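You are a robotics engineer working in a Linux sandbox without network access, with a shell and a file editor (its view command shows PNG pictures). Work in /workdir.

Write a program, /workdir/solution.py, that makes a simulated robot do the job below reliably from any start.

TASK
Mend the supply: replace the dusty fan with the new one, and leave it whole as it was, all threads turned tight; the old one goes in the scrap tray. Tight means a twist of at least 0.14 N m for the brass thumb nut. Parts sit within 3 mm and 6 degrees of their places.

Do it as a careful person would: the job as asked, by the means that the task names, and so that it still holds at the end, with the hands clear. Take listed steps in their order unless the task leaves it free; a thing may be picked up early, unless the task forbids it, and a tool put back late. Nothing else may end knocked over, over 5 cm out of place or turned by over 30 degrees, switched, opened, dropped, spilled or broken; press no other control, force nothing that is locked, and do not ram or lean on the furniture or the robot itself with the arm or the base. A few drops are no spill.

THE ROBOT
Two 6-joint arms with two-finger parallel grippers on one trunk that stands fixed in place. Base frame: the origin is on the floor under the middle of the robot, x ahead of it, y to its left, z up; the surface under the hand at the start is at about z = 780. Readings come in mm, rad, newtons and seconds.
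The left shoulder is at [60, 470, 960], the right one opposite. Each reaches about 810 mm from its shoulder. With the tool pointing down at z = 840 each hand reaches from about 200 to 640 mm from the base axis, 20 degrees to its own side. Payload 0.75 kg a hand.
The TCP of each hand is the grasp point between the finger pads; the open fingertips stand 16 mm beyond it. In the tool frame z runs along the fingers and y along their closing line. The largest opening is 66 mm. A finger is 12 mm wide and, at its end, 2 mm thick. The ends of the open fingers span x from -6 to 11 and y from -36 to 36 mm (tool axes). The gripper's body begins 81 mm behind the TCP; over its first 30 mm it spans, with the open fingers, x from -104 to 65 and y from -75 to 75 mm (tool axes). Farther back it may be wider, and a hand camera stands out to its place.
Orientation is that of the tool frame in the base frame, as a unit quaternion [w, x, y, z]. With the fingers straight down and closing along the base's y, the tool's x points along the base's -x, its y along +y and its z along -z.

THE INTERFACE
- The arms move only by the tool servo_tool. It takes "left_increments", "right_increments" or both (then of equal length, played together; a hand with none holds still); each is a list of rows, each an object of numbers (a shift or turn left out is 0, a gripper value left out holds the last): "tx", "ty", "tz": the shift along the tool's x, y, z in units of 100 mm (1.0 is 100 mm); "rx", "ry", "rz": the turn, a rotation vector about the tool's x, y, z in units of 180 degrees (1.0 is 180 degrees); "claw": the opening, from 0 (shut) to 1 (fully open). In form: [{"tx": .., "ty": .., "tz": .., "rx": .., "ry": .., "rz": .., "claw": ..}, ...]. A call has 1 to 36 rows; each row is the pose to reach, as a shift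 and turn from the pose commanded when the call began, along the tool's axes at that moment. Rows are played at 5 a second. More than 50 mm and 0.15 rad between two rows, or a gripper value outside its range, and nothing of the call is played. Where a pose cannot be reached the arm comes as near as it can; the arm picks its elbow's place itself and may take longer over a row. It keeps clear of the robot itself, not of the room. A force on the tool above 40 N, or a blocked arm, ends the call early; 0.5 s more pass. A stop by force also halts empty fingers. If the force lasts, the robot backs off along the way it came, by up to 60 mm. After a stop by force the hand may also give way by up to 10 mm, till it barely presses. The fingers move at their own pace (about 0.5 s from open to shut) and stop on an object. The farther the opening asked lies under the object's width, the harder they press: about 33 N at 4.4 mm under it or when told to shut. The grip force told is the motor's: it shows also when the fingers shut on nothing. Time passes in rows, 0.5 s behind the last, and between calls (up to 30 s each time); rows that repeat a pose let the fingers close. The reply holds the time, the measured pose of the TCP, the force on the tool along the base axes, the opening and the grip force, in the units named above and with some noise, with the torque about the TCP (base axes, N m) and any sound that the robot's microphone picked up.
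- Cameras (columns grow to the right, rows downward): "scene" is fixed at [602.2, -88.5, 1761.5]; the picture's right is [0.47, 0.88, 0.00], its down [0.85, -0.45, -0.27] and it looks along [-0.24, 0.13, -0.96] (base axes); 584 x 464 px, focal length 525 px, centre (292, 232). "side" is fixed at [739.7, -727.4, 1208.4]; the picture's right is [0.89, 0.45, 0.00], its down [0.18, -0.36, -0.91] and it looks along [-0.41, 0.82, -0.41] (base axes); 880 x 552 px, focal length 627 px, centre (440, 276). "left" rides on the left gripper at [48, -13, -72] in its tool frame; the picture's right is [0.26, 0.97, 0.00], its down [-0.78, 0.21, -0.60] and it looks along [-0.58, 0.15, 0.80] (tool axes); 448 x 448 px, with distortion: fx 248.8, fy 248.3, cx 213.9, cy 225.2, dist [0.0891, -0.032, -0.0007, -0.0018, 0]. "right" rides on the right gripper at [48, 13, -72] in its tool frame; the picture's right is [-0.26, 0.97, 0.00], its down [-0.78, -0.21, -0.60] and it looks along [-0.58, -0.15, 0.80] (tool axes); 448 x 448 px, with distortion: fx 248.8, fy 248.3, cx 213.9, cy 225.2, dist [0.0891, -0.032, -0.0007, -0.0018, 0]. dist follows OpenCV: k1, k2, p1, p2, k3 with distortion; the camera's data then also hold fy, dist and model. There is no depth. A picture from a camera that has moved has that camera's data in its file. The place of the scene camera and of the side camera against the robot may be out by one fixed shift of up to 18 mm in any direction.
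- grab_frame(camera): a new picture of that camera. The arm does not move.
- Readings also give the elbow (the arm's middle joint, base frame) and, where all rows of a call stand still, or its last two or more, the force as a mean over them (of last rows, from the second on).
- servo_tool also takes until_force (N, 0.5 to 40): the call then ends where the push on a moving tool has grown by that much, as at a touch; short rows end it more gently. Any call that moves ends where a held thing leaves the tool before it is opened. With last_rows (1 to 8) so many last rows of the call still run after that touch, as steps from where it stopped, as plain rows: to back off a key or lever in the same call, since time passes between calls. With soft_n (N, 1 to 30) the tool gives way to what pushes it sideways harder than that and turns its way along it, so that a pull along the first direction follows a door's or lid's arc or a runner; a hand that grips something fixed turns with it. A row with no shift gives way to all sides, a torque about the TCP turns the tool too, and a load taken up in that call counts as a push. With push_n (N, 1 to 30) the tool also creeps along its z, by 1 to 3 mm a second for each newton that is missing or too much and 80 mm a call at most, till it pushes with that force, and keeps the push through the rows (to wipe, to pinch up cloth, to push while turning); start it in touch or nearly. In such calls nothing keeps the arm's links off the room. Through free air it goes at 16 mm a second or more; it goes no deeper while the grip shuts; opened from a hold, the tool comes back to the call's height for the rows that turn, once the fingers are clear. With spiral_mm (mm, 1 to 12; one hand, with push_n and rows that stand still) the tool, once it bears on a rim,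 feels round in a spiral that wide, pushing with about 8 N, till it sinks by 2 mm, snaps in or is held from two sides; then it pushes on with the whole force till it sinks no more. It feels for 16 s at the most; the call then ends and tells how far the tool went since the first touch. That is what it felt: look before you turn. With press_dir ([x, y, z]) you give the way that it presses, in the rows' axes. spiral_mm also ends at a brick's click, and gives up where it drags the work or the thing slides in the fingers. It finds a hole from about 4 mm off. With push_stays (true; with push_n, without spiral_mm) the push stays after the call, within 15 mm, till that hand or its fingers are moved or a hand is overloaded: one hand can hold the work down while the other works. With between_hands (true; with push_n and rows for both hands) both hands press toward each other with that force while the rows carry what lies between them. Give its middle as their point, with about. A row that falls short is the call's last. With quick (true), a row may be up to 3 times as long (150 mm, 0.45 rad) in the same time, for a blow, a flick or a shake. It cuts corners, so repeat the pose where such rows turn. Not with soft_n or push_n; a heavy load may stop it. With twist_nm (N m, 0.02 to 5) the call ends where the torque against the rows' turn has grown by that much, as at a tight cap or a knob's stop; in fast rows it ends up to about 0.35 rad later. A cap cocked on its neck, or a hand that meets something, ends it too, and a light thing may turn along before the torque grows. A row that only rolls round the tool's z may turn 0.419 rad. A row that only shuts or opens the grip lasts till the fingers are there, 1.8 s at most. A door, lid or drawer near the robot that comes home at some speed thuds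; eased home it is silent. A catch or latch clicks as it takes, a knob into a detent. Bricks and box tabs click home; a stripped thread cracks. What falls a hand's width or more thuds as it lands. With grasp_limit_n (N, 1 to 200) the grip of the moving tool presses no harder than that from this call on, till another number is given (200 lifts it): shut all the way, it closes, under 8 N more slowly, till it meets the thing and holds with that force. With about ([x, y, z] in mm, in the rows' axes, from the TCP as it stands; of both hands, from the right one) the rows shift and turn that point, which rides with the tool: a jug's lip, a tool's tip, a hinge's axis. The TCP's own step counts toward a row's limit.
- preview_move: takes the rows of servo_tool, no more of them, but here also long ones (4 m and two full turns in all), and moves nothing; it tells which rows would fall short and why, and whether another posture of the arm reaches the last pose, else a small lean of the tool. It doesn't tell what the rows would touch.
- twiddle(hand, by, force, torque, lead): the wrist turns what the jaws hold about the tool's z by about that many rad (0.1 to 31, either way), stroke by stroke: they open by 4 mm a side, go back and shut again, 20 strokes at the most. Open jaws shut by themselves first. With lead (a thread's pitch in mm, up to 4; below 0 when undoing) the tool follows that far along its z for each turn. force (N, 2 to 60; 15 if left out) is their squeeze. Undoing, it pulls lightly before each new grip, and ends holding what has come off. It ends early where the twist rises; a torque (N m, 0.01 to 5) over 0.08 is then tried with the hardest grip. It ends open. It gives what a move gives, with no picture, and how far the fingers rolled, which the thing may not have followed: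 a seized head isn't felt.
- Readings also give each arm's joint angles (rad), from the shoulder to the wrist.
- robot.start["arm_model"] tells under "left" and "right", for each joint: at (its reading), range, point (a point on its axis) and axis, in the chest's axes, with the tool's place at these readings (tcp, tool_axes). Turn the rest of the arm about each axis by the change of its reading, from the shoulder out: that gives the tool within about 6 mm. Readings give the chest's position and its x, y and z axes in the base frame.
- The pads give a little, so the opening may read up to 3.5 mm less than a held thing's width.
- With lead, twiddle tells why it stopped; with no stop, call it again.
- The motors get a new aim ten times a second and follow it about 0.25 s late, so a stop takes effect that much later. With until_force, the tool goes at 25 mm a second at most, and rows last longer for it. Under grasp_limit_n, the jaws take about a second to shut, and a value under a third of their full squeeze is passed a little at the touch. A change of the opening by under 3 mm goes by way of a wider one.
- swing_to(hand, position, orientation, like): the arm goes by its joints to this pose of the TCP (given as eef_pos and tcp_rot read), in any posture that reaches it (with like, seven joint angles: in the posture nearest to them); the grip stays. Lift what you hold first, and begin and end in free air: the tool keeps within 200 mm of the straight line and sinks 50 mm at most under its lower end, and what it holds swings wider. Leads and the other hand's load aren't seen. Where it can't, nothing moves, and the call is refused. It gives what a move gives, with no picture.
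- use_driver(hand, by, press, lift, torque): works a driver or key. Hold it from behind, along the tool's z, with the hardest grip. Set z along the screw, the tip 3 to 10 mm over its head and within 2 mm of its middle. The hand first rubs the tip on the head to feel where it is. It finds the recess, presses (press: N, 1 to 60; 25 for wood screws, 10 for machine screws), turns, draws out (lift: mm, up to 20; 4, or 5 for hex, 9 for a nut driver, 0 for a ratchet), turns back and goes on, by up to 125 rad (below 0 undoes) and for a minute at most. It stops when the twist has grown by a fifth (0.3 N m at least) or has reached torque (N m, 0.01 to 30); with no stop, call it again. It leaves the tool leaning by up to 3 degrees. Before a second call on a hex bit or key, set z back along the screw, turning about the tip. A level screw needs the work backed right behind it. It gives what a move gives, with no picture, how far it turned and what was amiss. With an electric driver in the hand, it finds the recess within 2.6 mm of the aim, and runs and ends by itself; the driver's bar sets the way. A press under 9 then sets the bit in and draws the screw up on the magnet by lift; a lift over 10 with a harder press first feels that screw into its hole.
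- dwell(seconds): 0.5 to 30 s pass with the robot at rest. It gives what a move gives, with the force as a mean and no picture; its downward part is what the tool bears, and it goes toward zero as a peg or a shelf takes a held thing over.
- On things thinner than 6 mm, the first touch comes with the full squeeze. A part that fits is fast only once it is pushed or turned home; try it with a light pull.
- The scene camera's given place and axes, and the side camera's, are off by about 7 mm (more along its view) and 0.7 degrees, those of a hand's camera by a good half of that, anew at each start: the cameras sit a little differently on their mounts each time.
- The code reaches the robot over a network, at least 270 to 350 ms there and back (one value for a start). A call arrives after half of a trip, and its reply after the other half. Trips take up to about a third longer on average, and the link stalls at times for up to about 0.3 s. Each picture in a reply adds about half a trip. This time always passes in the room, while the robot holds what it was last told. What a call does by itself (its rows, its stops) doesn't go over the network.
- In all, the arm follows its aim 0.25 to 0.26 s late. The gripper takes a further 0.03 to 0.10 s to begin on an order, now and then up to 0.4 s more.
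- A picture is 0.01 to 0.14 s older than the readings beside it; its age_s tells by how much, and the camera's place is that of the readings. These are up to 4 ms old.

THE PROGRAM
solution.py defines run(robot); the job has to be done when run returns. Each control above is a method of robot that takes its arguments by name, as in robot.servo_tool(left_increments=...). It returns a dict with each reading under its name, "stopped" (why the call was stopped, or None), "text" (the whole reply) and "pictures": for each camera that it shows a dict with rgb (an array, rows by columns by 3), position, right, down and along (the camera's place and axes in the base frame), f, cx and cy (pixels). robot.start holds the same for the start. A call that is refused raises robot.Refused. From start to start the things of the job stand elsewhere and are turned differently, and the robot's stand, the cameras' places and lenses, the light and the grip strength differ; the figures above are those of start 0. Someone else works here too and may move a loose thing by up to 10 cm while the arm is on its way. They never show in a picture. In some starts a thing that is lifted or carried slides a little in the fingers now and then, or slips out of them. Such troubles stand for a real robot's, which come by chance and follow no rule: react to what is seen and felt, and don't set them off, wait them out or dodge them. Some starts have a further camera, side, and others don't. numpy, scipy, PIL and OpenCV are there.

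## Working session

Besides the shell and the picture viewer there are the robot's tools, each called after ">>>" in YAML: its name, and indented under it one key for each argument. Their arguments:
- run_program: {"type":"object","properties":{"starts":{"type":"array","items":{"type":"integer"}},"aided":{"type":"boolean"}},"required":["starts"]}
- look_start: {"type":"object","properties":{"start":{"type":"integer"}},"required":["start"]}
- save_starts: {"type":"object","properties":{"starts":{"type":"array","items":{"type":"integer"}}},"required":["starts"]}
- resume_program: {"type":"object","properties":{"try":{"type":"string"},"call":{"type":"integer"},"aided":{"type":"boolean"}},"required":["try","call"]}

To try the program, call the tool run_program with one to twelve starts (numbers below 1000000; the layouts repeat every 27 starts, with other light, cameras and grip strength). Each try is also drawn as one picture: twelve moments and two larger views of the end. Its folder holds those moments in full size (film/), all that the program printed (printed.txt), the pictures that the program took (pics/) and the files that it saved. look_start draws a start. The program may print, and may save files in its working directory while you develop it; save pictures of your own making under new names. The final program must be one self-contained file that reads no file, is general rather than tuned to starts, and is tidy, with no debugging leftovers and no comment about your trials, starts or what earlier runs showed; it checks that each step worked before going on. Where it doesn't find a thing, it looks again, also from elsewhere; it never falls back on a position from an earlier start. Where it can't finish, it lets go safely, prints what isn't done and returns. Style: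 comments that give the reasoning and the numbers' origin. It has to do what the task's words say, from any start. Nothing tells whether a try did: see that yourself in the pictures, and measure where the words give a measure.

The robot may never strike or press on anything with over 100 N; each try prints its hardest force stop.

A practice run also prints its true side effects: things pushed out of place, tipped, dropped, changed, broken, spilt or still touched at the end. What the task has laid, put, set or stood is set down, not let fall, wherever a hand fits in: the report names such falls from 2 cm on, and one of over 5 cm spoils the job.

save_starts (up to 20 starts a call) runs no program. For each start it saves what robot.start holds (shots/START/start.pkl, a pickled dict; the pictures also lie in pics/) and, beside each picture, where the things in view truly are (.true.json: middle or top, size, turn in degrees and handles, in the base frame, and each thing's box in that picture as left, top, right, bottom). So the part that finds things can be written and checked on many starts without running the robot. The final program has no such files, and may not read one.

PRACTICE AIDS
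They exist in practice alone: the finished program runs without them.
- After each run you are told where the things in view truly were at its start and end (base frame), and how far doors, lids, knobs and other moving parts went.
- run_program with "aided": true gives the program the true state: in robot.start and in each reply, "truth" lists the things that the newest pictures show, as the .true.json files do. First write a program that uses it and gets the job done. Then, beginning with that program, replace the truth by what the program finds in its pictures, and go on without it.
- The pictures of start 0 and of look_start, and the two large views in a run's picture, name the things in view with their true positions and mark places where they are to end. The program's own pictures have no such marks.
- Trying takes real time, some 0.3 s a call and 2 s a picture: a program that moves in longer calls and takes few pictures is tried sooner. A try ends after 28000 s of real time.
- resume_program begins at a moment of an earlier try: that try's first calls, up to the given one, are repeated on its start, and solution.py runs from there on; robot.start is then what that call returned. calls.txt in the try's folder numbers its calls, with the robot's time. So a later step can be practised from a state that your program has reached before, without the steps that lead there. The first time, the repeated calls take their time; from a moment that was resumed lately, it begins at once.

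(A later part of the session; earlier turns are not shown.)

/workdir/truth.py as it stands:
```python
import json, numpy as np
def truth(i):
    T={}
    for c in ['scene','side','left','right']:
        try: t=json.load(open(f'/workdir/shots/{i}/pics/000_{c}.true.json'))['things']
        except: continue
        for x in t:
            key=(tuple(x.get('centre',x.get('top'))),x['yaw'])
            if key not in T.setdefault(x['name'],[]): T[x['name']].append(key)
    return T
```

```bash
cd /workdir && cat src/h_bench.py src/i_hands.py
```

```text
# ---------------------------------------------------------------------------------------------
# What lies where, and how a part can be taken from one place to another
# ---------------------------------------------------------------------------------------------

PADS = np.array([1.0, 0.0, 10.0])
QUARTERS = np.arange(4) * np.pi / 2
ACROSS = QUARTERS[1::2]     # the jaws close along the lid's length


def grasp(kind, yaw, lean=0.0):
    """The tool's pose in a part's frame.  Leaning about the closing line keeps the pads flat on it."""
    return flat(0, 0, kind.pads, yaw) @ DOWN @ pose(rot((0, np.radians(lean), 0))) @ shift(*-PADS)


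def lattice(xs, ys, zs):
    return np.stack(np.meshgrid(xs, ys, zs), -1).reshape(-1, 3).astype(float)


def hand_points(side, gap):
    """Points on the gripper's body and camera and, if a gap is given, on the fingers."""
    rail = lattice(np.linspace(-30, 30, 5), np.linspace(-75, 75, 9), [-74, -111])
    housing = lattice(np.linspace(-104, -45, 4), [-25, 0, 25], [-86, -111])
    points = [rail, housing, apply(nominal_mount(side), lattice([-12, 12], [-12, 12], [2, -20]))]
    for solid in finger_solids(gap) if gap else ():
        points += [solid[:8:2] + t * (solid[8::2] - solid[:8:2]) for t in np.linspace(0, 1.2, 7)]
    return np.vstack(points)


def roll_at(arm, T):
    """The angle of the arm's last joint with the tool at T."""
    q = arm.chain.inverse(arm.as_read(arm.leaned(T)), arm.chain.facing(T))
    return np.inf if q is None else wrap(q[5])


Route = collections.namedtuple("Route", "arm grasp goal cost")


class Part:
    def __init__(self, kind, place=None):
        self.kind = kind
        self.place = place      # where it was last seen lying; None while it is mounted or held


class Bench:
    def __init__(self, supply, tray, new_fan, bare):
        self.supply, self.tray, self.new_fan = Supply(supply), Part(TRAY, tray), Part(NEW_FAN, new_fan)
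        self.old_fan, self.guard, self.nuts = Part(OLD_FAN), Part(GUARD), [Part(NUT), Part(NUT)]
        self.bare = bare
        self.offset = np.zeros(3)       # from the scene camera's places to the hand camera's

    def loose(self, but=()):
        return [part for part in [self.tray, self.new_fan, self.old_fan, self.guard] + self.nuts
                if part.place is not None and part not in but]

    def in_tray(self, part):
        if part.place is None:
            return False
        x, y, z = (inv(self.tray.place) @ part.place)[:3, 3]
        return within(x, y, *(TRAY.half - 20)) and z < 15

    def room(self, points, but=()):
        """The least distance from some points to the things on the table."""
        lid, nuts = self.supply.place, self.supply.nuts
        boxes = [(lid, LID_HALF, 0), (lid @ shift(*SEAT), HALF, self.supply.height)]
        boxes += [(lid @ shift(*stud), *((NUT_RADIUS, 45) if i in nuts else (4, STUD_HEIGHT)))
                  for i, stud in enumerate(STUDS)]
        boxes += [(part.place, part.kind.half, part.kind.height) for part in self.loose(but)]
        least = np.inf
        for place, half, top in boxes:
            local = apply(inv(place), points)
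            outside = np.maximum(np.column_stack([np.abs(local[:, :2]) - half, local[:, 2] - top]), 0)
            least = np.minimum(least, np.linalg.norm(outside, axis=1))
        return least

    def clearance(self, arm, T, part, on_table=True):
        """The room (mm) round the hand at T; 0 if it cannot stand there or cannot rise from there."""
        if (min(arm.chain.slack(arm.as_read(shift(0, 0, z) @ T)) for z in (0, 30)) < LEAST_SLACK + 6
                or abs(roll_at(arm, T)) > MOST_ROLL - 0.2):
            return 0
        body = apply(T, hand_points(arm.side, None))
        points = apply(T, hand_points(arm.side, part.kind.opening)) if on_table else body
        return min(body[:, 2].min() - TABLE_Z - 6, self.room(points, [part]).min())

    def takes(self, part, place, arms, most_lean, quarters=QUARTERS):
        """The ways to take a part that lies at this place; a degree of lean costs 1."""
        for arm, lean, yaw in itertools.product(arms, np.arange(-most_lean, most_lean + 1, 4), quarters):
            G = grasp(part.kind, yaw, lean)
            room = self.clearance(arm, place @ G, part)
            if room > 3:
                roll, slack = roll_at(arm, place @ G), arm.chain.slack(arm.as_read(place @ G))
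                yield Route(arm, G, None, abs(lean) + (abs(roll) + abs(roll - arm.joints[5])) / 2
                            + 3 * max(14 - room, 0) + 0.5 * max(32 - slack, 0))

    def cheapest(self, part, takes, goals, costs, on_table=True, accept=lambda goal: True):
        """Of the ways to take a part and the goals for it, the pair that costs least; or None."""
        order, options = np.argsort(costs), []
        for arm, G, _, cost in takes:
            wrists = goals[order, :3, :3] @ arm.chain.wrist(G) + goals[order, :3, 3] + (0, 0, 30)
            near = np.linalg.norm(wrists - arm.chain.shoulder, axis=1) < arm.chain.span - 2 * LEAST_SLACK
            options += [Route(arm, G, goals[i], cost + costs[i]) for i in order[near][:200]]
        for route in sorted(options, key=lambda route: route.cost)[:1500]:
            if self.clearance(route.arm, route.goal @ route.grasp, part, on_table) > 9 and accept(route.goal):
                return route
        return None

    def onto_table(self, part, source, takes, taker, quarters=QUARTERS):
        """A route to a free place where the arm called taker can take the part again, or else as
        far towards that arm as may be."""
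        free = self.bare[::4, ::4] > part.kind.half[0] + 20
        points = np.column_stack([MAP_X[::4, ::4][free], MAP_Y[::4, ::4][free], np.full(free.sum(), TABLE_Z)])
        points += self.offset
        room = np.minimum(self.room(points, [part]), self.bare[::4, ::4][free] + 10) - part.kind.half[0]
        points, room = points[room > 28], room[room > 28]
        wrists = points + (0, 0, taker.chain.hand_length + 60)
        slack = taker.chain.span - np.linalg.norm(wrists - taker.chain.shoulder, axis=1)
        costs = (0.7 * np.maximum(45 - slack, 0) + 20 * (slack < 20) + 0.5 * np.maximum(slack - 250, 0)
                 + 0.3 * np.maximum(55 - room, 0) + 0.03 * np.linalg.norm(points - source[:3, 3], axis=1))
        if part not in (self.old_fan, self.new_fan):
            # Nuts and guard keep out of the fans' way: the strip that both arms reach, and the
            # room for a leaning hand.
            costs += 0.1 * np.maximum(130 - np.abs(points[:, 1]), 0)
            for other in self.loose([self.guard] + self.nuts):
                costs += 0.1 * np.maximum(170 - np.linalg.norm(points - other.place[:3, 3], axis=1), 0)
        turns = np.radians([0, 45, -45, 90, -90, 135, -135, 180])
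        goals = np.repeat([[flat(0, 0, 0, yaw_of(source) + turn) for turn in turns]], len(points), 0)
        goals[..., :3, 3] = points[:, None]
        costs = costs[:, None] + np.abs(turns)

        def accept(goal):
            far = taker.chain.slack(goal @ shift(0, 0, 60) @ DOWN) < 20
            return any(take.cost < (45 if far else 5) for take in self.takes(part, goal, [taker], 32 * far, quarters))
        arguments = (part, list(takes), goals.reshape(-1, 4, 4), costs.ravel())
        return self.cheapest(*arguments, accept=accept) or self.cheapest(*arguments)

    def into_tray(self, takes):
        """A route for the old fan; it lies square in the tray's middle if that can be reached."""
        places = list(itertools.product([0, 10, -10], [0, 6, -6], np.radians(np.arange(0, 360, 22.5))))
        goals = np.array([self.tray.place @ flat(x, y, TRAY_FLOOR, turn) for x, y, turn in places])
        costs = np.array([0.6 * np.hypot(x, y) + 3 * abs(wrap(turn, np.pi / 2)) for x, y, turn in places])
        return self.cheapest(self.old_fan, takes, goals, costs, on_table=False)

    def onto_supply(self, part, takes, point):
        """A route on to the studs, or None.  A nut can go on in any turn, the others in one only."""
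        goal = self.supply.place @ shift(point[0], point[1], STUD_HEIGHT)
        routes = [take._replace(goal=goal) for take in takes if part.kind.round
                  or (take.arm.chain.slack(take.arm.as_read(goal @ take.grasp)) > 0
                      and abs(roll_at(take.arm, goal @ take.grasp)) < MOST_ROLL - 0.2)]
        return min(routes, key=lambda route: route.cost, default=None)

# ---------------------------------------------------------------------------------------------
# Finding things, taking them and setting them down
# ---------------------------------------------------------------------------------------------

TRAVEL = TABLE_Z + 140      # a carried part then passes 25 mm over the nuts


def backed_off(T, distance):
    return T @ shift(0, 0, -distance)


class Hands:
    def __init__(self, robot):
        self.robot, latest = robot, dict(robot.start)
        self.arms = [Arm(robot, side, latest) for side in ("left", "right")]
        self.bench = self.supply = None
        self.label = None       # the old fan's print, as it lay on the supply

    # --- moving about

    @staticmethod
    def rest_pose(arm):
        return flat(320, 0.95 * arm.chain.shoulder[1], 1010, 0) @ DOWN

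    @staticmethod
    def rise(arm):
        if arm.tool[2, 3] < TRAVEL - 8:
            arm.raise_by(TRAVEL - arm.tool[2, 3], step=15)

    def park(self, arm):
        if norm(difference(self.rest_pose(arm), arm.tool)[:2]) > 40:
            self.rise(arm)
            arm.move(self.rest_pose(arm))

    def travel(self, arm, goal, gap=None):
        """Up, across and down to a pose, with the other arm out of the way."""
        self.park(self.arms[arm is self.arms[0]])
        self.rise(arm)
        arm.move(shift(0, 0, max(TRAVEL - goal[2, 3], 0)) @ goal, gap)
        if goal[2, 3] < TRAVEL - 3:
            arm.move(goal, step=18)

    @staticmethod
    def align(arm, look, goal, side, height, turn=3.0, tries=10):
        """Looks and corrects till the tool, or the part in it, is at goal() within these mm and
        degrees.  The bounds widen with each try, up to twice as much."""
        for attempt in range(tries + 1):
            look()
            carried = arm.hold if arm.held else np.eye(4)
            target = arm.leaned(goal() @ inv(carried))
            d = difference(target @ carried, arm.tool @ carried)
            miss = max(norm(d[:2]) / side, abs(d[2]) / height, np.degrees(abs(d[5])) / turn)
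            if norm(d[:3]) > 7 or np.degrees(norm(d[3:5])) > 2.5 + 0.5 * attempt:
                arm.move(target, step=8)
            elif miss < 1 + (attempt / tries) ** 2:
                return
            else:
                arm.correct(0.85 * d, 0.7 * height)
        raise Trouble(f"the {arm.side} hand does not settle in its place")

    # --- looking

    def scene(self):
        for arm in self.arms:
            self.park(arm)
        return View(self.robot.grab_frame(camera="scene")["pictures"]["scene"])

    def see_supply(self, arm, doubt=8):
        """Takes the supply's place from a new picture, and gives that picture."""
        for doubt in (doubt, 2 * doubt + 20):
            view = arm.picture()
            fit = self.supply.fit(view, inv(arm.camera) @ self.supply.place, arm.in_front(), doubt)
            if fit.score >= 0.7:
                self.supply.place = arm.sees(fit.T @ shift(*SEAT), TABLE_Z + LID_HEIGHT) @ shift(*-SEAT)
                return view
        raise Trouble("the supply is not to be seen")

    def visit_supply(self, arm, gap=None):
        """Looks at the supply from above: from one side, from the other, and after a new overview."""
        for attempt in range(4):
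            views = sorted((self.supply.at((12, 0), 92 + 10 * attempt, yaw) for yaw in ACROSS),
                           key=lambda T: abs(roll_at(arm, T)))
            self.travel(arm, views[attempt % 2], gap)
            try:
                return self.see_supply(arm, 45)
            except Trouble:
                place = supply_in_scene(self.scene()) if attempt == 1 else None
                self.supply.place = self.supply.place if place is None else shift(*self.bench.offset) @ place
        raise Trouble("the supply is not to be found")

    def fit_part(self, arm, view, part, place, doubt, turn=15):
        """A part near this place, in the camera's frame; None if the picture does not show it."""
        sigma = (30, 30, 2.5, 0.3, 0.3, 0.01) if part.kind.round else (30, 30, 6, 2, 2, 10)
        others = [other.place[:3, 3] for other in self.bench.loose([part, self.bench.tray])]
        for fit in part.kind.fits(view, inv(arm.camera) @ place, view.mask(arm.in_front()), doubt, sigma, turn):
            seen = arm.camera @ fit.T
            if (fit.score >= 0.72 and abs(seen[2, 3] - place[2, 3]) < 16 and tilt_of(seen) < 9
                    and (part.kind is TRAY or all(norm(seen[:3, 3] - other) > 18 for other in others))):
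                return fit.T @ self.right_way_round(view, fit.T) if part.kind is NEW_FAN else fit.T
        return None

    def right_way_round(self, view, T):
        """The quarter turn that makes the new fan's label read as the old one's did.  The seat has
        contacts on one side, so the fan has to go on that way round."""
        turns = [flat(0, 0, 0, yaw) for yaw in QUARTERS]
        likeness = [np.sum(self.label * label_print(view, T @ turn)) for turn in turns]
        second, best = np.sort(likeness)[-2:]
        return turns[np.argmax(likeness)] if best > second + 0.1 else np.eye(4)

    def see_part(self, arm, part, doubts=(8, 30)):
        """Takes a lying part's place from a new picture."""
        view = arm.picture()
        for doubt in doubts:
            T = self.fit_part(arm, view, part, part.place, doubt, 15 if doubt < 60 else 180 / max(part.kind.symmetry, 1))
            if T is not None:
                part.place = arm.sees(T, part.place[2, 3])
                return view
        raise Trouble(f"the {part.kind.name} is not to be seen")

    def find(self, arm, part, hover):
        """Looks for a part from a pose over its last place, and then from elsewhere."""
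        self.travel(arm, hover, None if arm.held else FULL_GAP)
        try:
            return self.see_part(arm, part, (45, 125))
        except Trouble:
            pass
        finder = {NEW_FAN: new_fan_in_scene, TRAY: tray_in_scene}.get(part.kind)
        place = finder(self.scene()) if finder else None
        if place is not None:
            part.place = shift(*self.bench.offset) @ place
        middle = part.place
        for far, bearing in [(0, 0)] + [(far, yaw) for far in (70, 150) for yaw in QUARTERS]:
            near = flat(*middle[:3, 3], bearing) @ shift(far, 0, 0)
            part.place = flat(*near[:3, 3], yaw_of(middle))
            looker = arm if arm.held else max(self.arms, key=lambda a: a.chain.slack(near @ DOWN) + 60 * (a is arm))
            above = flat(*near[:2, 3], TRAVEL + 25, bearing) @ DOWN
            if looker.chain.slack(above) > -130:
                self.travel(looker, above, None if looker.held else FULL_GAP)
                try:
                    return self.see_part(looker, part, (100,))
                except Trouble:
                    pass
        part.place = middle
        raise Trouble(f"the {part.kind.name} is not to be found")

    @staticmethod
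    def see_held(arm, view):
        """Measures how the part sits in the jaws.  The pads leave it free to slide along them and
        to pivot about their closing line."""
        kind = arm.held.kind
        sigma = (3, 0.5, 1.5, 0.7, 3, 0.01) if kind.round else (3, 3, 3, 3, 3, 2)
        for fit in kind.fits(view, arm.mount @ arm.hold, view.mask(arm.fingers()), 10, sigma, 4):
            if fit.score >= 0.65:
                arm.hold = inv(arm.mount) @ fit.T
                return

    # --- carrying

    def fetch(self, part, plan):
        """Takes a lying part by the route that plan() gives once the part has been seen."""
        route = plan()
        for attempt in range(3):
            arm = route.arm if route else max(self.arms, key=lambda a: a.chain.slack(part.place @ DOWN))
            G = route.grasp if route else grasp(part.kind, 0)
            self.find(arm, part, backed_off(part.place @ G, 115))
            route = plan()
            if route and route.arm is arm:
                break
        if not route:
            raise Trouble(f"no hand can get at the {part.kind.name}")
        arm, G = route.arm, route.grasp
        self.travel(arm, backed_off(part.place @ G, 65), FULL_GAP)
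        self.see_part(arm, part, (20, 125))
        route = plan()
        if not route or route.arm is not arm:
            raise Trouble(f"the {part.kind.name} lies otherwise than it seemed")
        G = route.grasp
        if norm(difference(backed_off(part.place @ G, 65), arm.tool) / [20, 20, 20, 0.3, 0.3, 0.3]) > 1:
            self.travel(arm, backed_off(part.place @ G, 65))
            self.see_part(arm, part)
        self.close_in(arm, part, lambda: part.place, G, lambda: self.see_part(arm, part))
        arm.raise_by(45, step=8)
        part.place = None
        return route

    def close_in(self, arm, part, place, G, look):
        """Lowers the open jaws round a part in two stages, and grips it."""
        for distance, step in ((28, 12), (4, 7)):
            arm.move(backed_off(place() @ G, distance), part.kind.opening, step)
            look() if distance > 10 else None
        self.align(arm, look, lambda: place() @ G, 1.2 if part.kind.round else 1.8, 1.5)
        arm.grip(part, place())

    def set_down(self, arm, goal, gap):
        """Lowers the held part on to a level place till it is borne, and lets go of it."""
        part = arm.held
        self.travel(arm, shift(0, 0, 45) @ goal @ inv(arm.hold))
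        self.see_held(arm, arm.picture())
        arm.move(shift(0, 0, 14) @ goal @ inv(arm.hold), step=7, free=False)
        borne = arm.touch_down(35)
        lying = arm.tool @ arm.hold
        if not borne or lying[2, 3] > goal[2, 3] + 12:
            raise Trouble(f"the place for the {part.kind.name} is not as it seemed")
        arm.error[2] += goal[2, 3] - lying[2, 3]
        part.place = flat(*lying[:2, 3], goal[2, 3], yaw_of(lying))
        arm.let_go(gap)
        arm.raise_by(40, step=10)
        self.see_part(arm, part)

    def lay_aside(self, arm, taker, quarters=QUARTERS):
        part = arm.held
        route = self.bench.onto_table(part, arm.tool @ arm.hold, [Route(arm, inv(arm.hold), None, 0)], taker, quarters)
        if route is None:
            raise Trouble(f"there is no free place for the {part.kind.name}")
        self.set_down(arm, route.goal, part.kind.opening)
```

```bash
cd /workdir && cat src/j_job.py src/z_run.py exp/spy.py exp/full.py build.sh tr.sh
```

```text
# ---------------------------------------------------------------------------------------------
# The job
# ---------------------------------------------------------------------------------------------

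STROKE = 2.8            # a stroke rolls the wrist from minus to plus this, of its 3.05 rad
PITCH = 0.7             # of the M4 studs
STROKE_RISE = PITCH * STROKE / np.pi
NUT_GRIP = 19.5         # the TCP over a nut's underside
LIGHT_GRIP = 17.0
TIGHT = 0.22


class Job(Hands):
    def __init__(self, robot):
        super().__init__(robot)
        self.worker = None      # the arm that works at the supply
        self.home = None        # where the supply stood at first
        self.tight = set()

    # --- getting ready

    def survey(self):
        for arm in self.arms:
            arm.calibrate(View(self.robot.start["pictures"][arm.side]))
            self.rise(arm)
            arm.swing(self.rest_pose(arm))
        view = self.scene()
        places = [finder(view) for finder in (supply_in_scene, tray_in_scene, new_fan_in_scene)]
        if any(place is None for place in places):
            raise Trouble("the supply, the tray and the new fan are not all to be seen")
        self.bench = Bench(*places, bare_table(view))
        self.supply = self.bench.supply
        self.worker = max(self.arms, key=lambda arm: min(self.slack_at(arm, stud) for stud in (0, 1)))
        self.visit_supply(self.worker, FULL_GAP)
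        self.bench.offset[:2] = (self.supply.place - places[0])[:2, 3]
        for part in self.bench.loose():
            part.place = shift(*self.bench.offset) @ part.place
        self.home = self.supply.place

    def slack_at(self, arm, stud):
        return arm.chain.slack(arm.as_read(self.supply.at(STUDS[stud], 58)))

    def studs(self):
        """The stud that is farther from the worker, and the nearer one."""
        return sorted((0, 1), key=lambda stud: self.slack_at(self.worker, stud))

    def slide(self, way):
        """Slides the supply by its nearer nut.  The jaws close along the way, so that the supply
        cannot tip between them."""
        arm, stud = self.worker, self.studs()[1]
        grips = [flat(*self.over_stud(stud, 58)[:3, 3], np.arctan2(way[1], way[0]) + turn) @ DOWN for turn in ACROSS]
        self.round_nut(stud, min((roll_at(arm, T) for T in grips), key=abs) * arm.roll_sign)
        arm.set_gap(0)
        arm.move(shift(*way) @ arm.tool, step=3, free=False)
        arm.let_go(NUT.opening)
        self.supply.place = shift(*way) @ self.supply.place
        self.see_supply(arm, 30)
        self.centre_on_nut(stud)

    def draw_near(self):
        """Brings the supply so near that the hand can stand upright over both nuts."""
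        for _ in range(4):
            far, near = self.studs()
            short = LEAST_SLACK + 6 - self.slack_at(self.worker, far)
            if short > 0 and near in self.supply.nuts:
                way = (self.worker.chain.shoulder - apply(self.supply.place, STUDS[far])) * [1, 1, 0]
                self.slide(unit(way) * min(short + 8, 40))

    def push_back(self):
        """The supply has to end within 50 mm of where it stood."""
        for _ in range(4):
            way = (self.home - self.supply.place)[:3, 3]
            if norm(way) > 30:
                self.slide(unit(way) * min(norm(way) - 12, 40))

    # --- nuts

    def over_stud(self, stud, z):
        """The tool upright over a stud, turned as it is now."""
        return self.worker.in_line(self.supply.at(STUDS[stud], z)) @ DOWN

    def grip_height(self, stud):
        return min(self.supply.nuts[stud], NUT_FREE) + NUT_GRIP

    def centre_on_nut(self, stud):
        arm = self.worker
        self.align(arm, lambda: self.see_supply(arm), lambda: self.over_stud(stud, self.grip_height(stud)), 1.3, 2.0)

    def round_nut(self, stud, roll):
        """Brings the open jaws down round a nut on its stud, with the wrist at this roll."""
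        arm = self.worker
        self.travel(arm, self.over_stud(stud, 90))
        arm.roll_to(roll, arm.resting, NUT.opening)
        self.see_supply(arm, 20)
        arm.move(self.over_stud(stud, self.grip_height(stud) + 24), step=10)
        self.see_supply(arm)
        arm.move(self.over_stud(stud, self.grip_height(stud) + 2), step=7)
        self.centre_on_nut(stud)

    def new_grip(self, stud, roll):
        """Opens the jaws round a nut and turns them back for the next stroke."""
        self.worker.roll_to(roll, self.worker.resting, NUT.opening)
        self.centre_on_nut(stud)

    def nut_height(self, stud):
        """How high a nut stands over the lid by a new picture; None if it is not on this stud."""
        arm = self.worker
        view = self.see_supply(arm)
        guess = self.supply.place @ shift(*STUDS[stud][:2], min(self.supply.nuts.get(stud, NUT_FREE), NUT_FREE))
        T = self.fit_part(arm, view, Part(NUT), guess, 4)
        seen = None if T is None else (inv(self.supply.place) @ arm.camera @ T)[:3, 3] - STUDS[stud]
        return seen[2] if T is not None and norm(seen[:2]) < 2.5 else None

    def take_off_nut(self, stud):
        arm, nuts = self.worker, self.supply.nuts
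        self.draw_near()
        self.round_nut(stud, STROKE)
        for _ in range(12):
            # Only breaking the nut loose and lifting it need the hard grip.
            seated, free = nuts[stud] == NUT_SEATED, nuts[stud] + STROKE_RISE > NUT_FREE + 0.2
            arm.roll_to(-STROKE, arm.resting, 0 if seated or free else LIGHT_GRIP)
            nuts[stud] += STROKE_RISE
            if free and self.nut_comes_off(stud):
                return self.lay_aside(arm, arm)
            self.new_grip(stud, STROKE)
            self.nut_height(stud)
        raise Trouble("a nut does not come off")

    def nut_comes_off(self, stud):
        """Tries the nut with a light pull."""
        arm = self.worker
        nut = next(nut for nut in self.bench.nuts if nut.place is None)
        self.see_supply(arm)
        arm.grip(nut, self.supply.place @ shift(*STUDS[stud][:2], NUT_FREE))
        start, height = arm.read, self.supply.nuts.pop(stud)
        arm.raise_by(10, step=2.5, free=False)
        if self.held_on_lid()[2, 3] > NUT_FREE + 3.5:
            return True
        self.supply.nuts[stud] = height
        arm.tap(arm.read[2, 3] - start[2, 3])
        arm.let_go(NUT.opening)
        return False

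    def put_on_nut(self, stud):
        """Starts a nut on its stud and runs it down till it is a stroke or less from the guard."""
        arm, nuts = self.worker, self.supply.nuts
        self.draw_near()
        nut = min((nut for nut in self.bench.nuts if nut.place is not None),
                  key=lambda nut: norm(nut.place[:3, 3] - self.supply.place[:3, 3]))
        self.make_ready(nut, STUDS[stud], 0, QUARTERS)
        self.visit_supply(arm)
        self.travel(arm, self.over_stud(stud, 90))
        arm.roll_to(-STROKE, arm.resting, None)
        self.thread_on(STUDS[stud], lambda z: arm.in_line(self.supply.at(STUDS[stud], z)))
        arm.roll_to(STROKE, arm.bearing(0.002), None)
        arm.held, nuts[stud] = None, NUT_FREE - STROKE_RISE
        while nuts[stud] > NUT_SEATED + STROKE_RISE + 0.1:
            self.new_grip(stud, -STROKE)
            self.nut_height(stud)
            arm.roll_to(STROKE, arm.bearing(), LIGHT_GRIP)
            nuts[stud] -= STROKE_RISE
        arm.let_go(NUT.opening)

    def tighten(self, stud):
        """Turns a nut till it meets the guard, backs off, and comes up to the torque slowly.

        That the twist rises at the same place twice shows that it is the nut's, not the wrist's."""
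        arm = self.worker
        self.push_back() if self.tight else self.draw_near()
        self.round_nut(stud, -STROKE)
        for _ in range(10):
            if arm.twist(STROKE - arm.roll, 0.17, 0.12):
                self.new_grip(stud, 0.0)
                arm.roll_to(-0.9, arm.resting, 0)
                if arm.twist(1.75, 0.05, TIGHT) and arm.roll > -0.25:
                    break
            self.new_grip(stud, -STROKE)
        else:
            raise Trouble("a nut does not get tight")
        arm.let_go(NUT.opening)
        self.supply.nuts[stud] = NUT_SEATED
        self.nut_height(stud)
        self.tight.add(stud)

    # --- fans and guard

    def held_on_lid(self):
        """Looks, and gives the held part's pose in the lid's frame."""
        arm = self.worker
        self.see_held(arm, self.see_supply(arm))
        return inv(self.supply.place) @ arm.tool @ arm.hold

    def seat(self, z):
        return self.supply.place @ shift(SEAT[0], SEAT[1], z)

    def take_off(self, part):
        """Lifts the topmost part off the studs."""
        arm, floor = self.worker, self.supply.height - part.kind.height
        self.visit_supply(arm, FULL_GAP)
        G = min((grasp(part.kind, yaw) for yaw in ACROSS), key=lambda G: abs(roll_at(arm, self.seat(floor) @ G)))
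        self.close_in(arm, part, lambda: self.seat(floor), G, lambda: self.see_supply(arm))
        self.supply.parts.pop()
        view = arm.picture()
        self.see_held(arm, view)
        if part.kind is OLD_FAN and self.label is None:
            self.label = label_print(view, arm.mount @ arm.hold)
        for z in np.linspace(floor, STUD_HEIGHT + 8, 3 if part.kind is GUARD else 4)[1:]:
            arm.move(self.seat(z) @ inv(arm.hold), step=3, free=False)
            lifted = self.held_on_lid()[2, 3]
        if lifted < STUD_HEIGHT + 1:
            raise Trouble(f"the {part.kind.name} sticks on the studs")

    def take_off_guard(self):
        self.take_off(self.bench.guard)
        self.lay_aside(self.worker, self.worker, ACROSS)

    def scrap_old_fan(self):
        """Into the tray, by way of the table and with the other hand if need be."""
        bench, fan = self.bench, self.bench.old_fan
        arm = self.worker
        if OLD_FAN in self.supply.parts:
            self.take_off(fan)
        for _ in range(5):
            taker = max(self.arms, key=lambda a: a.chain.slack(bench.tray.place @ DOWN))
            if fan.place is not None:
                def plan():
                    takes = list(bench.takes(fan, fan.place, self.arms, 40))
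                    return bench.into_tray(takes) or bench.onto_table(fan, fan.place, takes, taker)
                arm = self.fetch(fan, plan).arm
            if self.drop_in_tray(arm):
                return
            self.lay_aside(arm, taker)
        raise Trouble("the old fan cannot be brought to the tray")

    def drop_in_tray(self, arm):
        """Lays the held fan in the tray; gives False if this grasp does not reach there."""
        for look in (True, True, False):
            route = self.bench.into_tray([Route(arm, inv(arm.hold), None, 0)])
            if route is None:
                return False
            if look:
                self.find(arm, self.bench.tray, shift(0, 0, 95) @ route.goal @ route.grasp)
        self.set_down(arm, route.goal, 59)
        return True

    def make_ready(self, part, point, most_lean, quarters):
        """Gets a part into the worker's hand, upright; out of its reach, by way of the table."""
        bench, direct = self.bench, []

        def plan():
            direct[:] = [bench.onto_supply(part, bench.takes(part, part.place, [self.worker], most_lean, quarters), point)]
            return direct[0] or bench.onto_table(part, part.place, bench.takes(part, part.place, self.arms, 40),
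                                                 self.worker, quarters)
        for _ in range(5):
            arm = self.fetch(part, plan).arm
            if direct[0]:
                return
            self.lay_aside(arm, self.worker, quarters)
        raise Trouble(f"the {part.kind.name} cannot be brought to the supply")

    def thread_on(self, point, place):
        """Gets the studs' tips into the held part; place(z) is its pose in line with them."""
        arm = self.worker
        holes = np.zeros((1, 3)) if arm.held.kind.round else STUDS - SEAT
        self.travel(arm, place(STUD_HEIGHT + 22) @ inv(arm.hold))
        self.held_on_lid()
        arm.move(place(STUD_HEIGHT + 6) @ inv(arm.hold), step=7)
        for offset in [(0, 0, 0)] * 2 + [(np.cos(a), np.sin(a), 0) for a in np.arange(6) * 2.1 * np.pi / 3]:
            def goal():
                # The shoulder, which does the lowering, also draws the tool in a little.
                slope = arm.chain.forward(arm.joints)[1][:3, 1]
                over = max((arm.tool @ arm.hold - place(STUD_HEIGHT))[2, 3], 0)
                return shift(*(offset + over * slope / slope[2] * [1, 1, 0])) @ place(STUD_HEIGHT + 3)
            self.align(arm, self.held_on_lid, goal, 0.55, 1.6, 1.0, tries=14)
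            for _ in range(2):
                arm.tap((arm.tool @ arm.hold - place(NUT_FREE))[2, 3])
                miss = apply(self.held_on_lid(), holes) - holes - point
                if miss[:, 2].max() < STUD_HEIGHT - 2:
                    break
            if miss[:, 2].max() < STUD_HEIGHT - 2 and np.linalg.norm(miss[:, :2], axis=1).max() < 1.8:
                return
            arm.tap(miss[:, 2].min() - STUD_HEIGHT - 4)
        raise Trouble(f"the {arm.held.kind.name} does not go on the studs")

    def mount(self, part):
        arm, floor = self.worker, self.supply.height
        self.make_ready(part, SEAT, 8, ACROSS)
        self.travel(arm, self.seat(75) @ inv(arm.hold))
        self.see_held(arm, self.see_supply(arm, 45))
        self.thread_on(SEAT, self.seat)
        for z in np.linspace(NUT_FREE, floor + 4, 4 if part.kind is NEW_FAN else 2)[1:]:
            arm.move(self.seat(z) @ inv(arm.hold), step=3, free=False)
            self.held_on_lid()
        arm.touch_down(15)
        if self.held_on_lid()[2, 3] > floor + 3:
            raise Trouble(f"the {part.kind.name} jams on the studs")
        arm.let_go(FULL_GAP)
        self.supply.parts.append(part.kind)
        arm.raise_by(28, step=8)
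        if not self.sits(part, floor, self.see_supply(arm)) and not self.sits(part, floor, self.visit_supply(arm)):
            self.take_off(part)
            raise Trouble(f"the {part.kind.name} does not sit in its place")

    def sits(self, part, floor, view):
        """Does the worker's picture show the part on the studs, at this height?"""
        T = self.fit_part(self.worker, view, part, self.seat(floor), 8)
        miss = None if T is None else small(inv(self.seat(floor)) @ self.worker.camera @ T)
        return T is not None and norm(miss[:2]) < 2 and abs(miss[2]) < 3 and np.degrees(norm(miss[3:])) < 5

    # --- the order of the steps, and what to do when one fails

    def to_do(self):
        """What is left to do, in its order: for each step its name, its method and what that takes."""
        if self.home is None:
            return [("find the supply and mend it", self.survey)]
        bench, parts, nuts = self.bench, self.supply.parts, self.supply.nuts
        far, near = self.studs()
        old = OLD_FAN in parts
        steps = [(old and far in nuts, "take off the far nut", self.take_off_nut, far),
                 (old and near in nuts, "take off the near nut", self.take_off_nut, near),
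                 (old and GUARD in parts, "take off the guard", self.take_off_guard),
                 (not bench.in_tray(bench.old_fan), "scrap the old fan", self.scrap_old_fan),
                 (NEW_FAN not in parts, "mount the new fan", self.mount, bench.new_fan),
                 (old or GUARD not in parts, "mount the guard", self.mount, bench.guard),
                 (old or near not in nuts, "put on the near nut", self.put_on_nut, near),
                 (old or far not in nuts, "put on the far nut", self.put_on_nut, far),
                 (far not in self.tight, "tighten the far nut", self.tighten, far),
                 (near not in self.tight, "tighten the near nut", self.tighten, near)]
        return [step[1:] for step in steps if step[0]]

    def clear_hands(self):
        """After a failed step: both hands end empty and up, and every part's place is known."""
        for arm in self.arms:
            try:
                if arm.held:
                    arm.raise_by(max(TRAVEL - arm.tool[2, 3], 0), step=5, free=False)
                    self.lay_aside(arm, self.worker)
            except Slipped:
                self.after_slip(arm)
            if arm.gap < NUT.opening - 3:
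                arm.let_go(NUT.opening)
            self.rise(arm)

    def after_slip(self, arm):
        """Finds where a part has come to lie that left the jaws."""
        part, last = arm.held, arm.tool @ arm.hold
        part.place = flat(*last[:2, 3], TABLE_Z, yaw_of(last))
        arm.let_go(FULL_GAP)
        self.find(arm, part, flat(*last[:2, 3], TRAVEL + 10, yaw_of(arm.in_line(last))) @ DOWN)

    def mend(self):
        failures = collections.Counter()
        while self.to_do() and max(failures.values(), default=0) < 5:
            name, step, *arguments = self.to_do()[0]
            try:
                self.clear_hands() if failures else None
                step(*arguments)
            except Trouble as trouble:
                print(f"Trouble at '{name}': {trouble}.")
                failures[name] += 1
        for arm in self.arms:
            self.park(arm)
        left = [step[0] for step in self.to_do()]
        print("Not done: " + ", ".join(left) + "." if left else "The supply is mended.")


def run(robot):
    Job(robot).mend()

import pickle,traceback,time,sys
np.set_printoptions(precision=2,suppress=True,linewidth=200)
def deg(v): return np.r_[v[:3],np.degrees(v[3:])]
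LOG=[]; DEPTH=[0]; STATE={}
class Spy:
    def __init__(s,robot): s._r=robot; s.start=robot.start; s.Refused=robot.Refused; s.n=0; s.t=0; s.seen={}; STATE['robot']=s
    def __getattr__(s,name):
        def f(**kw):
            r=getattr(s._r,name)(**kw); s.n+=1; s.t=r.get('time_s',s.t)
            q=dict(r); q['pictures']={c:{k:v for k,v in p.items() if k!='rgb'} for c,p in (r.get('pictures') or {}).items()}
            LOG.append(dict(n=s.n,name=name,kw=kw,r=q))
            e=extra(r)
            if name!='grab_frame' and (e or r.get('stopped')): say('!!',name,e)
            return r
        return f
TRACE=open('trace.txt','w')
def say(*a): r=STATE['robot']; print(f'{r.n:4d} {r.t:6.1f}','  '*DEPTH[0],*a,file=TRACE,flush=True)
def extra(r): return [l for l in r['text'].split('\n') if l and not any(l.startswith(k) for k in ('time_s','left_','right_','chest','left joints','right joints'))]
def tr(*names):
    for l in LOG[::-1]:
        if l['name']=='grab_frame': return [(t['name'][-5:],t.get('centre'),t['yaw'],t.get('tilt')) for t in l['r'].get('truth',[]) if any(n in t['name'] for n in names) and 'centre' in t]
def name_of(x):
    if isinstance(x,Arm): return x.side[0].upper()
    if isinstance(x,Part): return x.kind.name
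    if isinstance(x,np.ndarray) and x.shape==(4,4): return str(x[:3,3].round(1))
    if isinstance(x,(int,float,np.floating)): return f'{x:.1f}'
    return ''
def trace(cls,name,after=None,enter=True):
    raw=cls.__dict__[name]; static=isinstance(raw,staticmethod); f=raw.__func__ if static else raw
    def g(*a,**k):
        if enter: say(name,*[name_of(x) for x in a]); DEPTH[0]+=1
        try: out=f(*a,**k)
        except Trouble as e: say('xx',name,e); raise
        finally: DEPTH[0]-=enter
        if after: after(out,*a)
        return out
    setattr(cls,name,staticmethod(g) if static else g)
def keep(**k):
    for l in LOG[::-1]:
        if l['name']=='grab_frame': l.setdefault('fits',[]).append(k); return
def saw_supply(out,job,arm,*a):
    P=inv(job.supply.place)@arm.tool; f=STATE['lid']
    keep(kind='lid',T=f.T,mount=arm.mount,gap=arm.gap,parts=[p.name for p in job.supply.parts],nuts=set(job.supply.nuts),hold=arm.hold if arm.held else None,held=arm.held.kind.name if arm.held else None,score=f.score)
    say(f'lid {f.score:.2f} tcp',P[:3,3].round(1),f'tilt {tilt_of(P@DOWN):.1f} at',job.supply.place[:2,3].round(0),f'{np.degrees(yaw_of(job.supply.place)):.0f}','err',deg(arm.error)[2:5].round(1))
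def saw_part(out,job,arm,part,*a):
    f=STATE['part']; keep(kind=part.kind.name,T=f.T,mount=arm.mount,gap=arm.gap,score=f.score)
    say(f'part {part.kind.name} {f.score:.2f} at',part.place[:3,3].round(1),f'{np.degrees(yaw_of(part.place)):.0f} tcp',(inv(part.place)@arm.tool)[:3,3].round(1),'err',deg(arm.error)[2:5].round(1),tr(part.kind.name))
def saw_held(out,arm,view):
    f=STATE['part']; keep(kind='held '+arm.held.kind.name,T=f.T,mount=arm.mount,gap=arm.gap,score=f.score)
    say(f'held {f.score:.2f}',arm.hold[:3,3].round(1),'axis',np.degrees(arm.hold[:2,2]).round(1),'gap',arm.gap)
_fits=Kind.fits
def fits(*a,**k):
    for f in _fits(*a,**k): STATE['part']=f; yield f
Kind.fits=fits
_round=Hands.right_way_round
def rwr(self,view,T):
    say('label',np.array([np.sum(self.label*label_print(view,T@flat(0,0,0,y))) for y in QUARTERS])); return _round(self,view,T)
Hands.right_way_round=rwr
trace(Supply,'fit',lambda out,*a:STATE.update(lid=out),False)
trace(Hands,'see_supply',saw_supply,False); trace(Hands,'see_part',saw_part,False); trace(Hands,'see_held',saw_held,False)
trace(Hands,'align',lambda out,*a:say('aligned'),False)
trace(Job,'nut_height',lambda out,*a:say('nut height',None if out is None else round(out,2),a[0].supply.nuts,f"{STATE['part'].score:.2f}",tr('nut','supply')),False)
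trace(Job,'sits',lambda out,job,part,floor,view:say('sits',out,f"{STATE['part'].score:.2f}",deg(small(inv(job.seat(floor))@job.worker.camera@STATE['part'].T))),False)
trace(Arm,'twist',lambda out,arm,*a:say('twist',a,out,f'roll {arm.roll:.2f} gap {arm.gap} M',arm.reading('ft_torque')),False)
trace(Arm,'tap',lambda out,arm,down:say(f'tap {down:.1f} -> {out:.1f}'),False)
trace(Arm,'correct',lambda out,arm,d,*a:say('correct',deg(d/.85).round(1)),False)
trace(Arm,'move',lambda out,arm,goal,*a:say('move',arm.side[0],goal[:3,3].round(0),'miss',deg(difference(arm.tool,goal)).round(1),f'slack {arm.chain.slack(arm.read):.0f} lead',(arm.lead[:,1]*1000).round().astype(int)),False)
trace(Arm,'roll_to',lambda out,arm,*a:say(f'rolled {arm.roll:.2f} gap {arm.gap} M',arm.reading('ft_torque')),False)
trace(Arm,'grip',lambda out,arm,*a:say('gripped',arm.gap,arm.reading('grip_force'),arm.hold[:3,3].round(1)),False)
trace(Job,'held_on_lid',lambda P,*a:say('on lid',P[:3,3].round(2),'rot',np.degrees(rotvec(flat(0,0,0,0)@P)).round(1) if not a[0].worker.held.kind.round else np.degrees(P[:2,2]).round(1),tr(a[0].worker.held.kind.name)),False)
for n in ('fetch','find','set_down','lay_aside','visit_supply','close_in'): trace(Hands,n)
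for n in Job.__dict__:
    if n in ('survey','draw_near','round_nut','take_off_nut','nut_comes_off','put_on_nut','screw_down','take_off','scrap_old_fan','drop_in_tray','make_ready','thread_on','mount','tighten','clear_hands','after_slip','slide'): trace(Job,n)
def spied(main):
    def run(robot):
        try: main(Spy(robot))
        except Exception: traceback.print_exc(file=sys.stdout); traceback.print_exc(file=TRACE)
        finally:
            pickle.dump(LOG,open('log.pkl','wb')); say('END')
    return run
run=spied(lambda robot: Job(robot).mend())
#!/bin/bash
# build.sh MAIN : library + main file -> solution.py
cat src/[a-y]*.py "$@" > solution.py; python3 -m py_compile solution.py
#!/bin/bash
# tr.sh RUN_startK from to [grep -v pattern]
awk -v a=$2 -v b=$3 '$1>=a && $1<=b' runs/$1/trace.txt | sed -e 's/ \[(.*//' -e 's/  */ /g' -e 's/\[ /[/g' | grep -v "${4:-zzzz}" | cut -c1-150
```

```bash
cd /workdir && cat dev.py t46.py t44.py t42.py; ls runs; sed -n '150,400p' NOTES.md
```

```text
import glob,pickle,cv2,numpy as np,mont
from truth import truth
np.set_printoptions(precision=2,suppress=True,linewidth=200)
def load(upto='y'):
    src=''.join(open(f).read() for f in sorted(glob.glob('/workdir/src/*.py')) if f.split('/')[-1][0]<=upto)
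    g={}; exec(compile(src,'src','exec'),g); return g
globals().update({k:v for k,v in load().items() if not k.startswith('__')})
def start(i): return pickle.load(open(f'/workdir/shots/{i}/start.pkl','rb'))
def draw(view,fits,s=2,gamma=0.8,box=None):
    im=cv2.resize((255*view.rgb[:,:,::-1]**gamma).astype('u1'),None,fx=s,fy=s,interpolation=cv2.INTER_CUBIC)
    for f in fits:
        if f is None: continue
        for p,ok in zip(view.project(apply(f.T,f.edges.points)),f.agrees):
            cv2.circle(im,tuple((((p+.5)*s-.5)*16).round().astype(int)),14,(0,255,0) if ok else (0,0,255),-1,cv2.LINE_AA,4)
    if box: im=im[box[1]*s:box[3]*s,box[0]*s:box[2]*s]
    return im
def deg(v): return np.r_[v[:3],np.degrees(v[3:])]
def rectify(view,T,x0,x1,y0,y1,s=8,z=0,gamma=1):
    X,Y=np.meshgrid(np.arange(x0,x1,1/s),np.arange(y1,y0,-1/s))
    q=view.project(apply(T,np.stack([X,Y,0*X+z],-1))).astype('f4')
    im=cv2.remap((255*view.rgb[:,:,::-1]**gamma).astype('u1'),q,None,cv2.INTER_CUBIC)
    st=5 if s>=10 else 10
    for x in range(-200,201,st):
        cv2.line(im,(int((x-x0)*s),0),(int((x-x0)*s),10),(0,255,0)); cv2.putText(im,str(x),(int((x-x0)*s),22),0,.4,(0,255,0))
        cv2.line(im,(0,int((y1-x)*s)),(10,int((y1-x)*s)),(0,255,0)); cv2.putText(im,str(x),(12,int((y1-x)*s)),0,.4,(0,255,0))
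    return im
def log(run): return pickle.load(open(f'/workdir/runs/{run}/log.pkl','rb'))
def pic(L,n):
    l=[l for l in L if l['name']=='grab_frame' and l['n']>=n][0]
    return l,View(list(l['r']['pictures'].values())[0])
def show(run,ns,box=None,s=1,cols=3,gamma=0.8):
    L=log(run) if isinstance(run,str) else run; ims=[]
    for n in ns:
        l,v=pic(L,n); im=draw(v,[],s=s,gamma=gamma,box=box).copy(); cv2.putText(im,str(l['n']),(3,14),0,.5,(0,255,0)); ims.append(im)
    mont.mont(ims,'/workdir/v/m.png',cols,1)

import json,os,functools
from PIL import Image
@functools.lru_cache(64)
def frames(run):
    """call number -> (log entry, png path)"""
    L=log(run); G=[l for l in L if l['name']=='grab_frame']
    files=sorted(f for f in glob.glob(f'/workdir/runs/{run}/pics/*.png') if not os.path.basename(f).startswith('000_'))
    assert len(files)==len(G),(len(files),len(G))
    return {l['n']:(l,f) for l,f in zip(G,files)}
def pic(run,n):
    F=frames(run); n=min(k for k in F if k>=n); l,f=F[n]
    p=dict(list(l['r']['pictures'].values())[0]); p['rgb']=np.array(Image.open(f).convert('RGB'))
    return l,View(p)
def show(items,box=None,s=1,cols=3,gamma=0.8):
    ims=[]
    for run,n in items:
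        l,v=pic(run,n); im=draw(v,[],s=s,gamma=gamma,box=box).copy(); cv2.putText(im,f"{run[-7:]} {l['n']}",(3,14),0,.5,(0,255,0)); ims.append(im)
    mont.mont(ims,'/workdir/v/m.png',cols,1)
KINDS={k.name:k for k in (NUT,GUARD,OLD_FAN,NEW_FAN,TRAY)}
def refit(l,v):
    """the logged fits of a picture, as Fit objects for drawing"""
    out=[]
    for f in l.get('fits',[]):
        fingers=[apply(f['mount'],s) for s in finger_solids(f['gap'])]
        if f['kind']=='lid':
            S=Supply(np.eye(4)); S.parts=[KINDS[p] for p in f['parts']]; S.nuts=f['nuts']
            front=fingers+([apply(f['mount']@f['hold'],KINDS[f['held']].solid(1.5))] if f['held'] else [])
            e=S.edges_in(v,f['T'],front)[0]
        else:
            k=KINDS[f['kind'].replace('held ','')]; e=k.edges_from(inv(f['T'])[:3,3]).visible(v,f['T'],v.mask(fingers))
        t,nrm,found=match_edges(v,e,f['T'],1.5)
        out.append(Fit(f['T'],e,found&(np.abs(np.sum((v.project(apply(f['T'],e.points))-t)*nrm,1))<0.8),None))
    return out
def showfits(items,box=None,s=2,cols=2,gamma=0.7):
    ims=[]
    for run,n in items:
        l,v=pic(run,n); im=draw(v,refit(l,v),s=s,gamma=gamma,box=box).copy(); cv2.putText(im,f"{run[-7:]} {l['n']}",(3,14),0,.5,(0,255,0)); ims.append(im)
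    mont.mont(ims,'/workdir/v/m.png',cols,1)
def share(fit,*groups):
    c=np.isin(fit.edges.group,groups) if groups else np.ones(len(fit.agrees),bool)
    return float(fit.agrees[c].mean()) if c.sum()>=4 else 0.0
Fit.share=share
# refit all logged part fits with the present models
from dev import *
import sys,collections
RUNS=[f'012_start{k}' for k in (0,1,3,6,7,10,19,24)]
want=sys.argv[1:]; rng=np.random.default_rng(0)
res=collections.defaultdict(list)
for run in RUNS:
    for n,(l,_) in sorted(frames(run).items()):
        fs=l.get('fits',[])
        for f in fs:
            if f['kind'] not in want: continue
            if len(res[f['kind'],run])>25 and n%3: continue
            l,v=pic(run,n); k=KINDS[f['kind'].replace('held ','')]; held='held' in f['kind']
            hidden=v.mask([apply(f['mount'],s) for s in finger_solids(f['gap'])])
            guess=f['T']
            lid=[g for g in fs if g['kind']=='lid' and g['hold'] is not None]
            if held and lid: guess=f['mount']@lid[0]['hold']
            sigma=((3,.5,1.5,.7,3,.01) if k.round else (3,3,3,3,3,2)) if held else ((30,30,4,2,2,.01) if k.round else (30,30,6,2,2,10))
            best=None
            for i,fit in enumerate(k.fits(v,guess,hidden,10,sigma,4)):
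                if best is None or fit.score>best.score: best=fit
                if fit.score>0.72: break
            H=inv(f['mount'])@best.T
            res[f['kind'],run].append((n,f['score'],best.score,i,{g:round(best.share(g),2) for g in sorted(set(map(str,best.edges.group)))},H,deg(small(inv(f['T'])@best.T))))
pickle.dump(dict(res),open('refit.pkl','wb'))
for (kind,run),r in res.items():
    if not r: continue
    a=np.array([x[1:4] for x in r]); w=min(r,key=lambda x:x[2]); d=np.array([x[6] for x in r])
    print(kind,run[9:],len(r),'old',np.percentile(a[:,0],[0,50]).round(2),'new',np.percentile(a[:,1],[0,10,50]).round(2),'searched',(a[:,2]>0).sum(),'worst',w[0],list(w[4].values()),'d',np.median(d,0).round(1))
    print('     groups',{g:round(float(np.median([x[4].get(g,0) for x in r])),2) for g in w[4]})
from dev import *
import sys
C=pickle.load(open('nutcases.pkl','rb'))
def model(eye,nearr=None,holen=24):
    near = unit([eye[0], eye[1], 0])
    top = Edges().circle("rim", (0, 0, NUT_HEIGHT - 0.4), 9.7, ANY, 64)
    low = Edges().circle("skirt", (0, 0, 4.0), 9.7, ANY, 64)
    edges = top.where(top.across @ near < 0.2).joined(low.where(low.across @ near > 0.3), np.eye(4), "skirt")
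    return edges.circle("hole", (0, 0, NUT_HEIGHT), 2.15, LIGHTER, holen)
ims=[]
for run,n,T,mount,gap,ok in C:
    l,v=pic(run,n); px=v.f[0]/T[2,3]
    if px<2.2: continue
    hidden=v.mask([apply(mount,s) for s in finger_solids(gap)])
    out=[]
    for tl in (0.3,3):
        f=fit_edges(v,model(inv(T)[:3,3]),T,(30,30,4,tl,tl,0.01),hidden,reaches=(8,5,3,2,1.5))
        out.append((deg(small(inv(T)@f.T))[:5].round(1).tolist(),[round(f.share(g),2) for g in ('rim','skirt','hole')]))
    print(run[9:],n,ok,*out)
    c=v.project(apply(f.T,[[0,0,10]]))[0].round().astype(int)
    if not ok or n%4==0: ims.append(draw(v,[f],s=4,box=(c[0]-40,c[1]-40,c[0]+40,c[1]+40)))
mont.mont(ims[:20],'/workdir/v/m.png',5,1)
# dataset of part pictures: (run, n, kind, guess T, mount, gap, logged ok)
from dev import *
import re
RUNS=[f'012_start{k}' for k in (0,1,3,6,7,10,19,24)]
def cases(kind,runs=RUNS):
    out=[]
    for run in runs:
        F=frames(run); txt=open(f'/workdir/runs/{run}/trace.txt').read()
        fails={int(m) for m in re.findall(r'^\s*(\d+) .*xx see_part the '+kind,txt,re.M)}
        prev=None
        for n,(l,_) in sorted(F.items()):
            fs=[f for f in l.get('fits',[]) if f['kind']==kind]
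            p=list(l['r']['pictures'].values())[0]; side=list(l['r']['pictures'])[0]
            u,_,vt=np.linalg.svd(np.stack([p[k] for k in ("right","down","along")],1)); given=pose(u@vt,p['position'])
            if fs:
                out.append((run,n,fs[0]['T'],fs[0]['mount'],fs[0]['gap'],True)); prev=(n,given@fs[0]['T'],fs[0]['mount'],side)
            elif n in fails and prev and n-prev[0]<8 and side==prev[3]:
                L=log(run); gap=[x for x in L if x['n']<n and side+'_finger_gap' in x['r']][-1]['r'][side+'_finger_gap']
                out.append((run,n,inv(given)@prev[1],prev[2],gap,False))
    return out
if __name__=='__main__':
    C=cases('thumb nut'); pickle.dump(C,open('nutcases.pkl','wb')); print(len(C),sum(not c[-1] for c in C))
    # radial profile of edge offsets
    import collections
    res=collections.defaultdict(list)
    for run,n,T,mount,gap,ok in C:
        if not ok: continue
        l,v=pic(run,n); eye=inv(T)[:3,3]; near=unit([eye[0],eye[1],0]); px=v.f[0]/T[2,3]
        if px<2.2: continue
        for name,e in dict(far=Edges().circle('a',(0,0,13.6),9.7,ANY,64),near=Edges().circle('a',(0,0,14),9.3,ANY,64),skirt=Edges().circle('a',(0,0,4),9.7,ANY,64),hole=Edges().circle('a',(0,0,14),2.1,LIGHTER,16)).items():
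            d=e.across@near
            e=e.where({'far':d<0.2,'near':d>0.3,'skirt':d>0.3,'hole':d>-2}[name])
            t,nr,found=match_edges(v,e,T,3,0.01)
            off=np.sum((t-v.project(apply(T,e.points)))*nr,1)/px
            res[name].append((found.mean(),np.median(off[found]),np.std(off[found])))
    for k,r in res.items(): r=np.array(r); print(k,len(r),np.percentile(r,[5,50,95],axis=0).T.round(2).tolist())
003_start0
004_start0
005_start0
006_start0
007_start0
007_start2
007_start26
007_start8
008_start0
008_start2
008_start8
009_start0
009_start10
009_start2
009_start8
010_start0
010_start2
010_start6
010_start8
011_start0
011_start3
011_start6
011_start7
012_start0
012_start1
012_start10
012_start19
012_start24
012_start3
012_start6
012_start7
```

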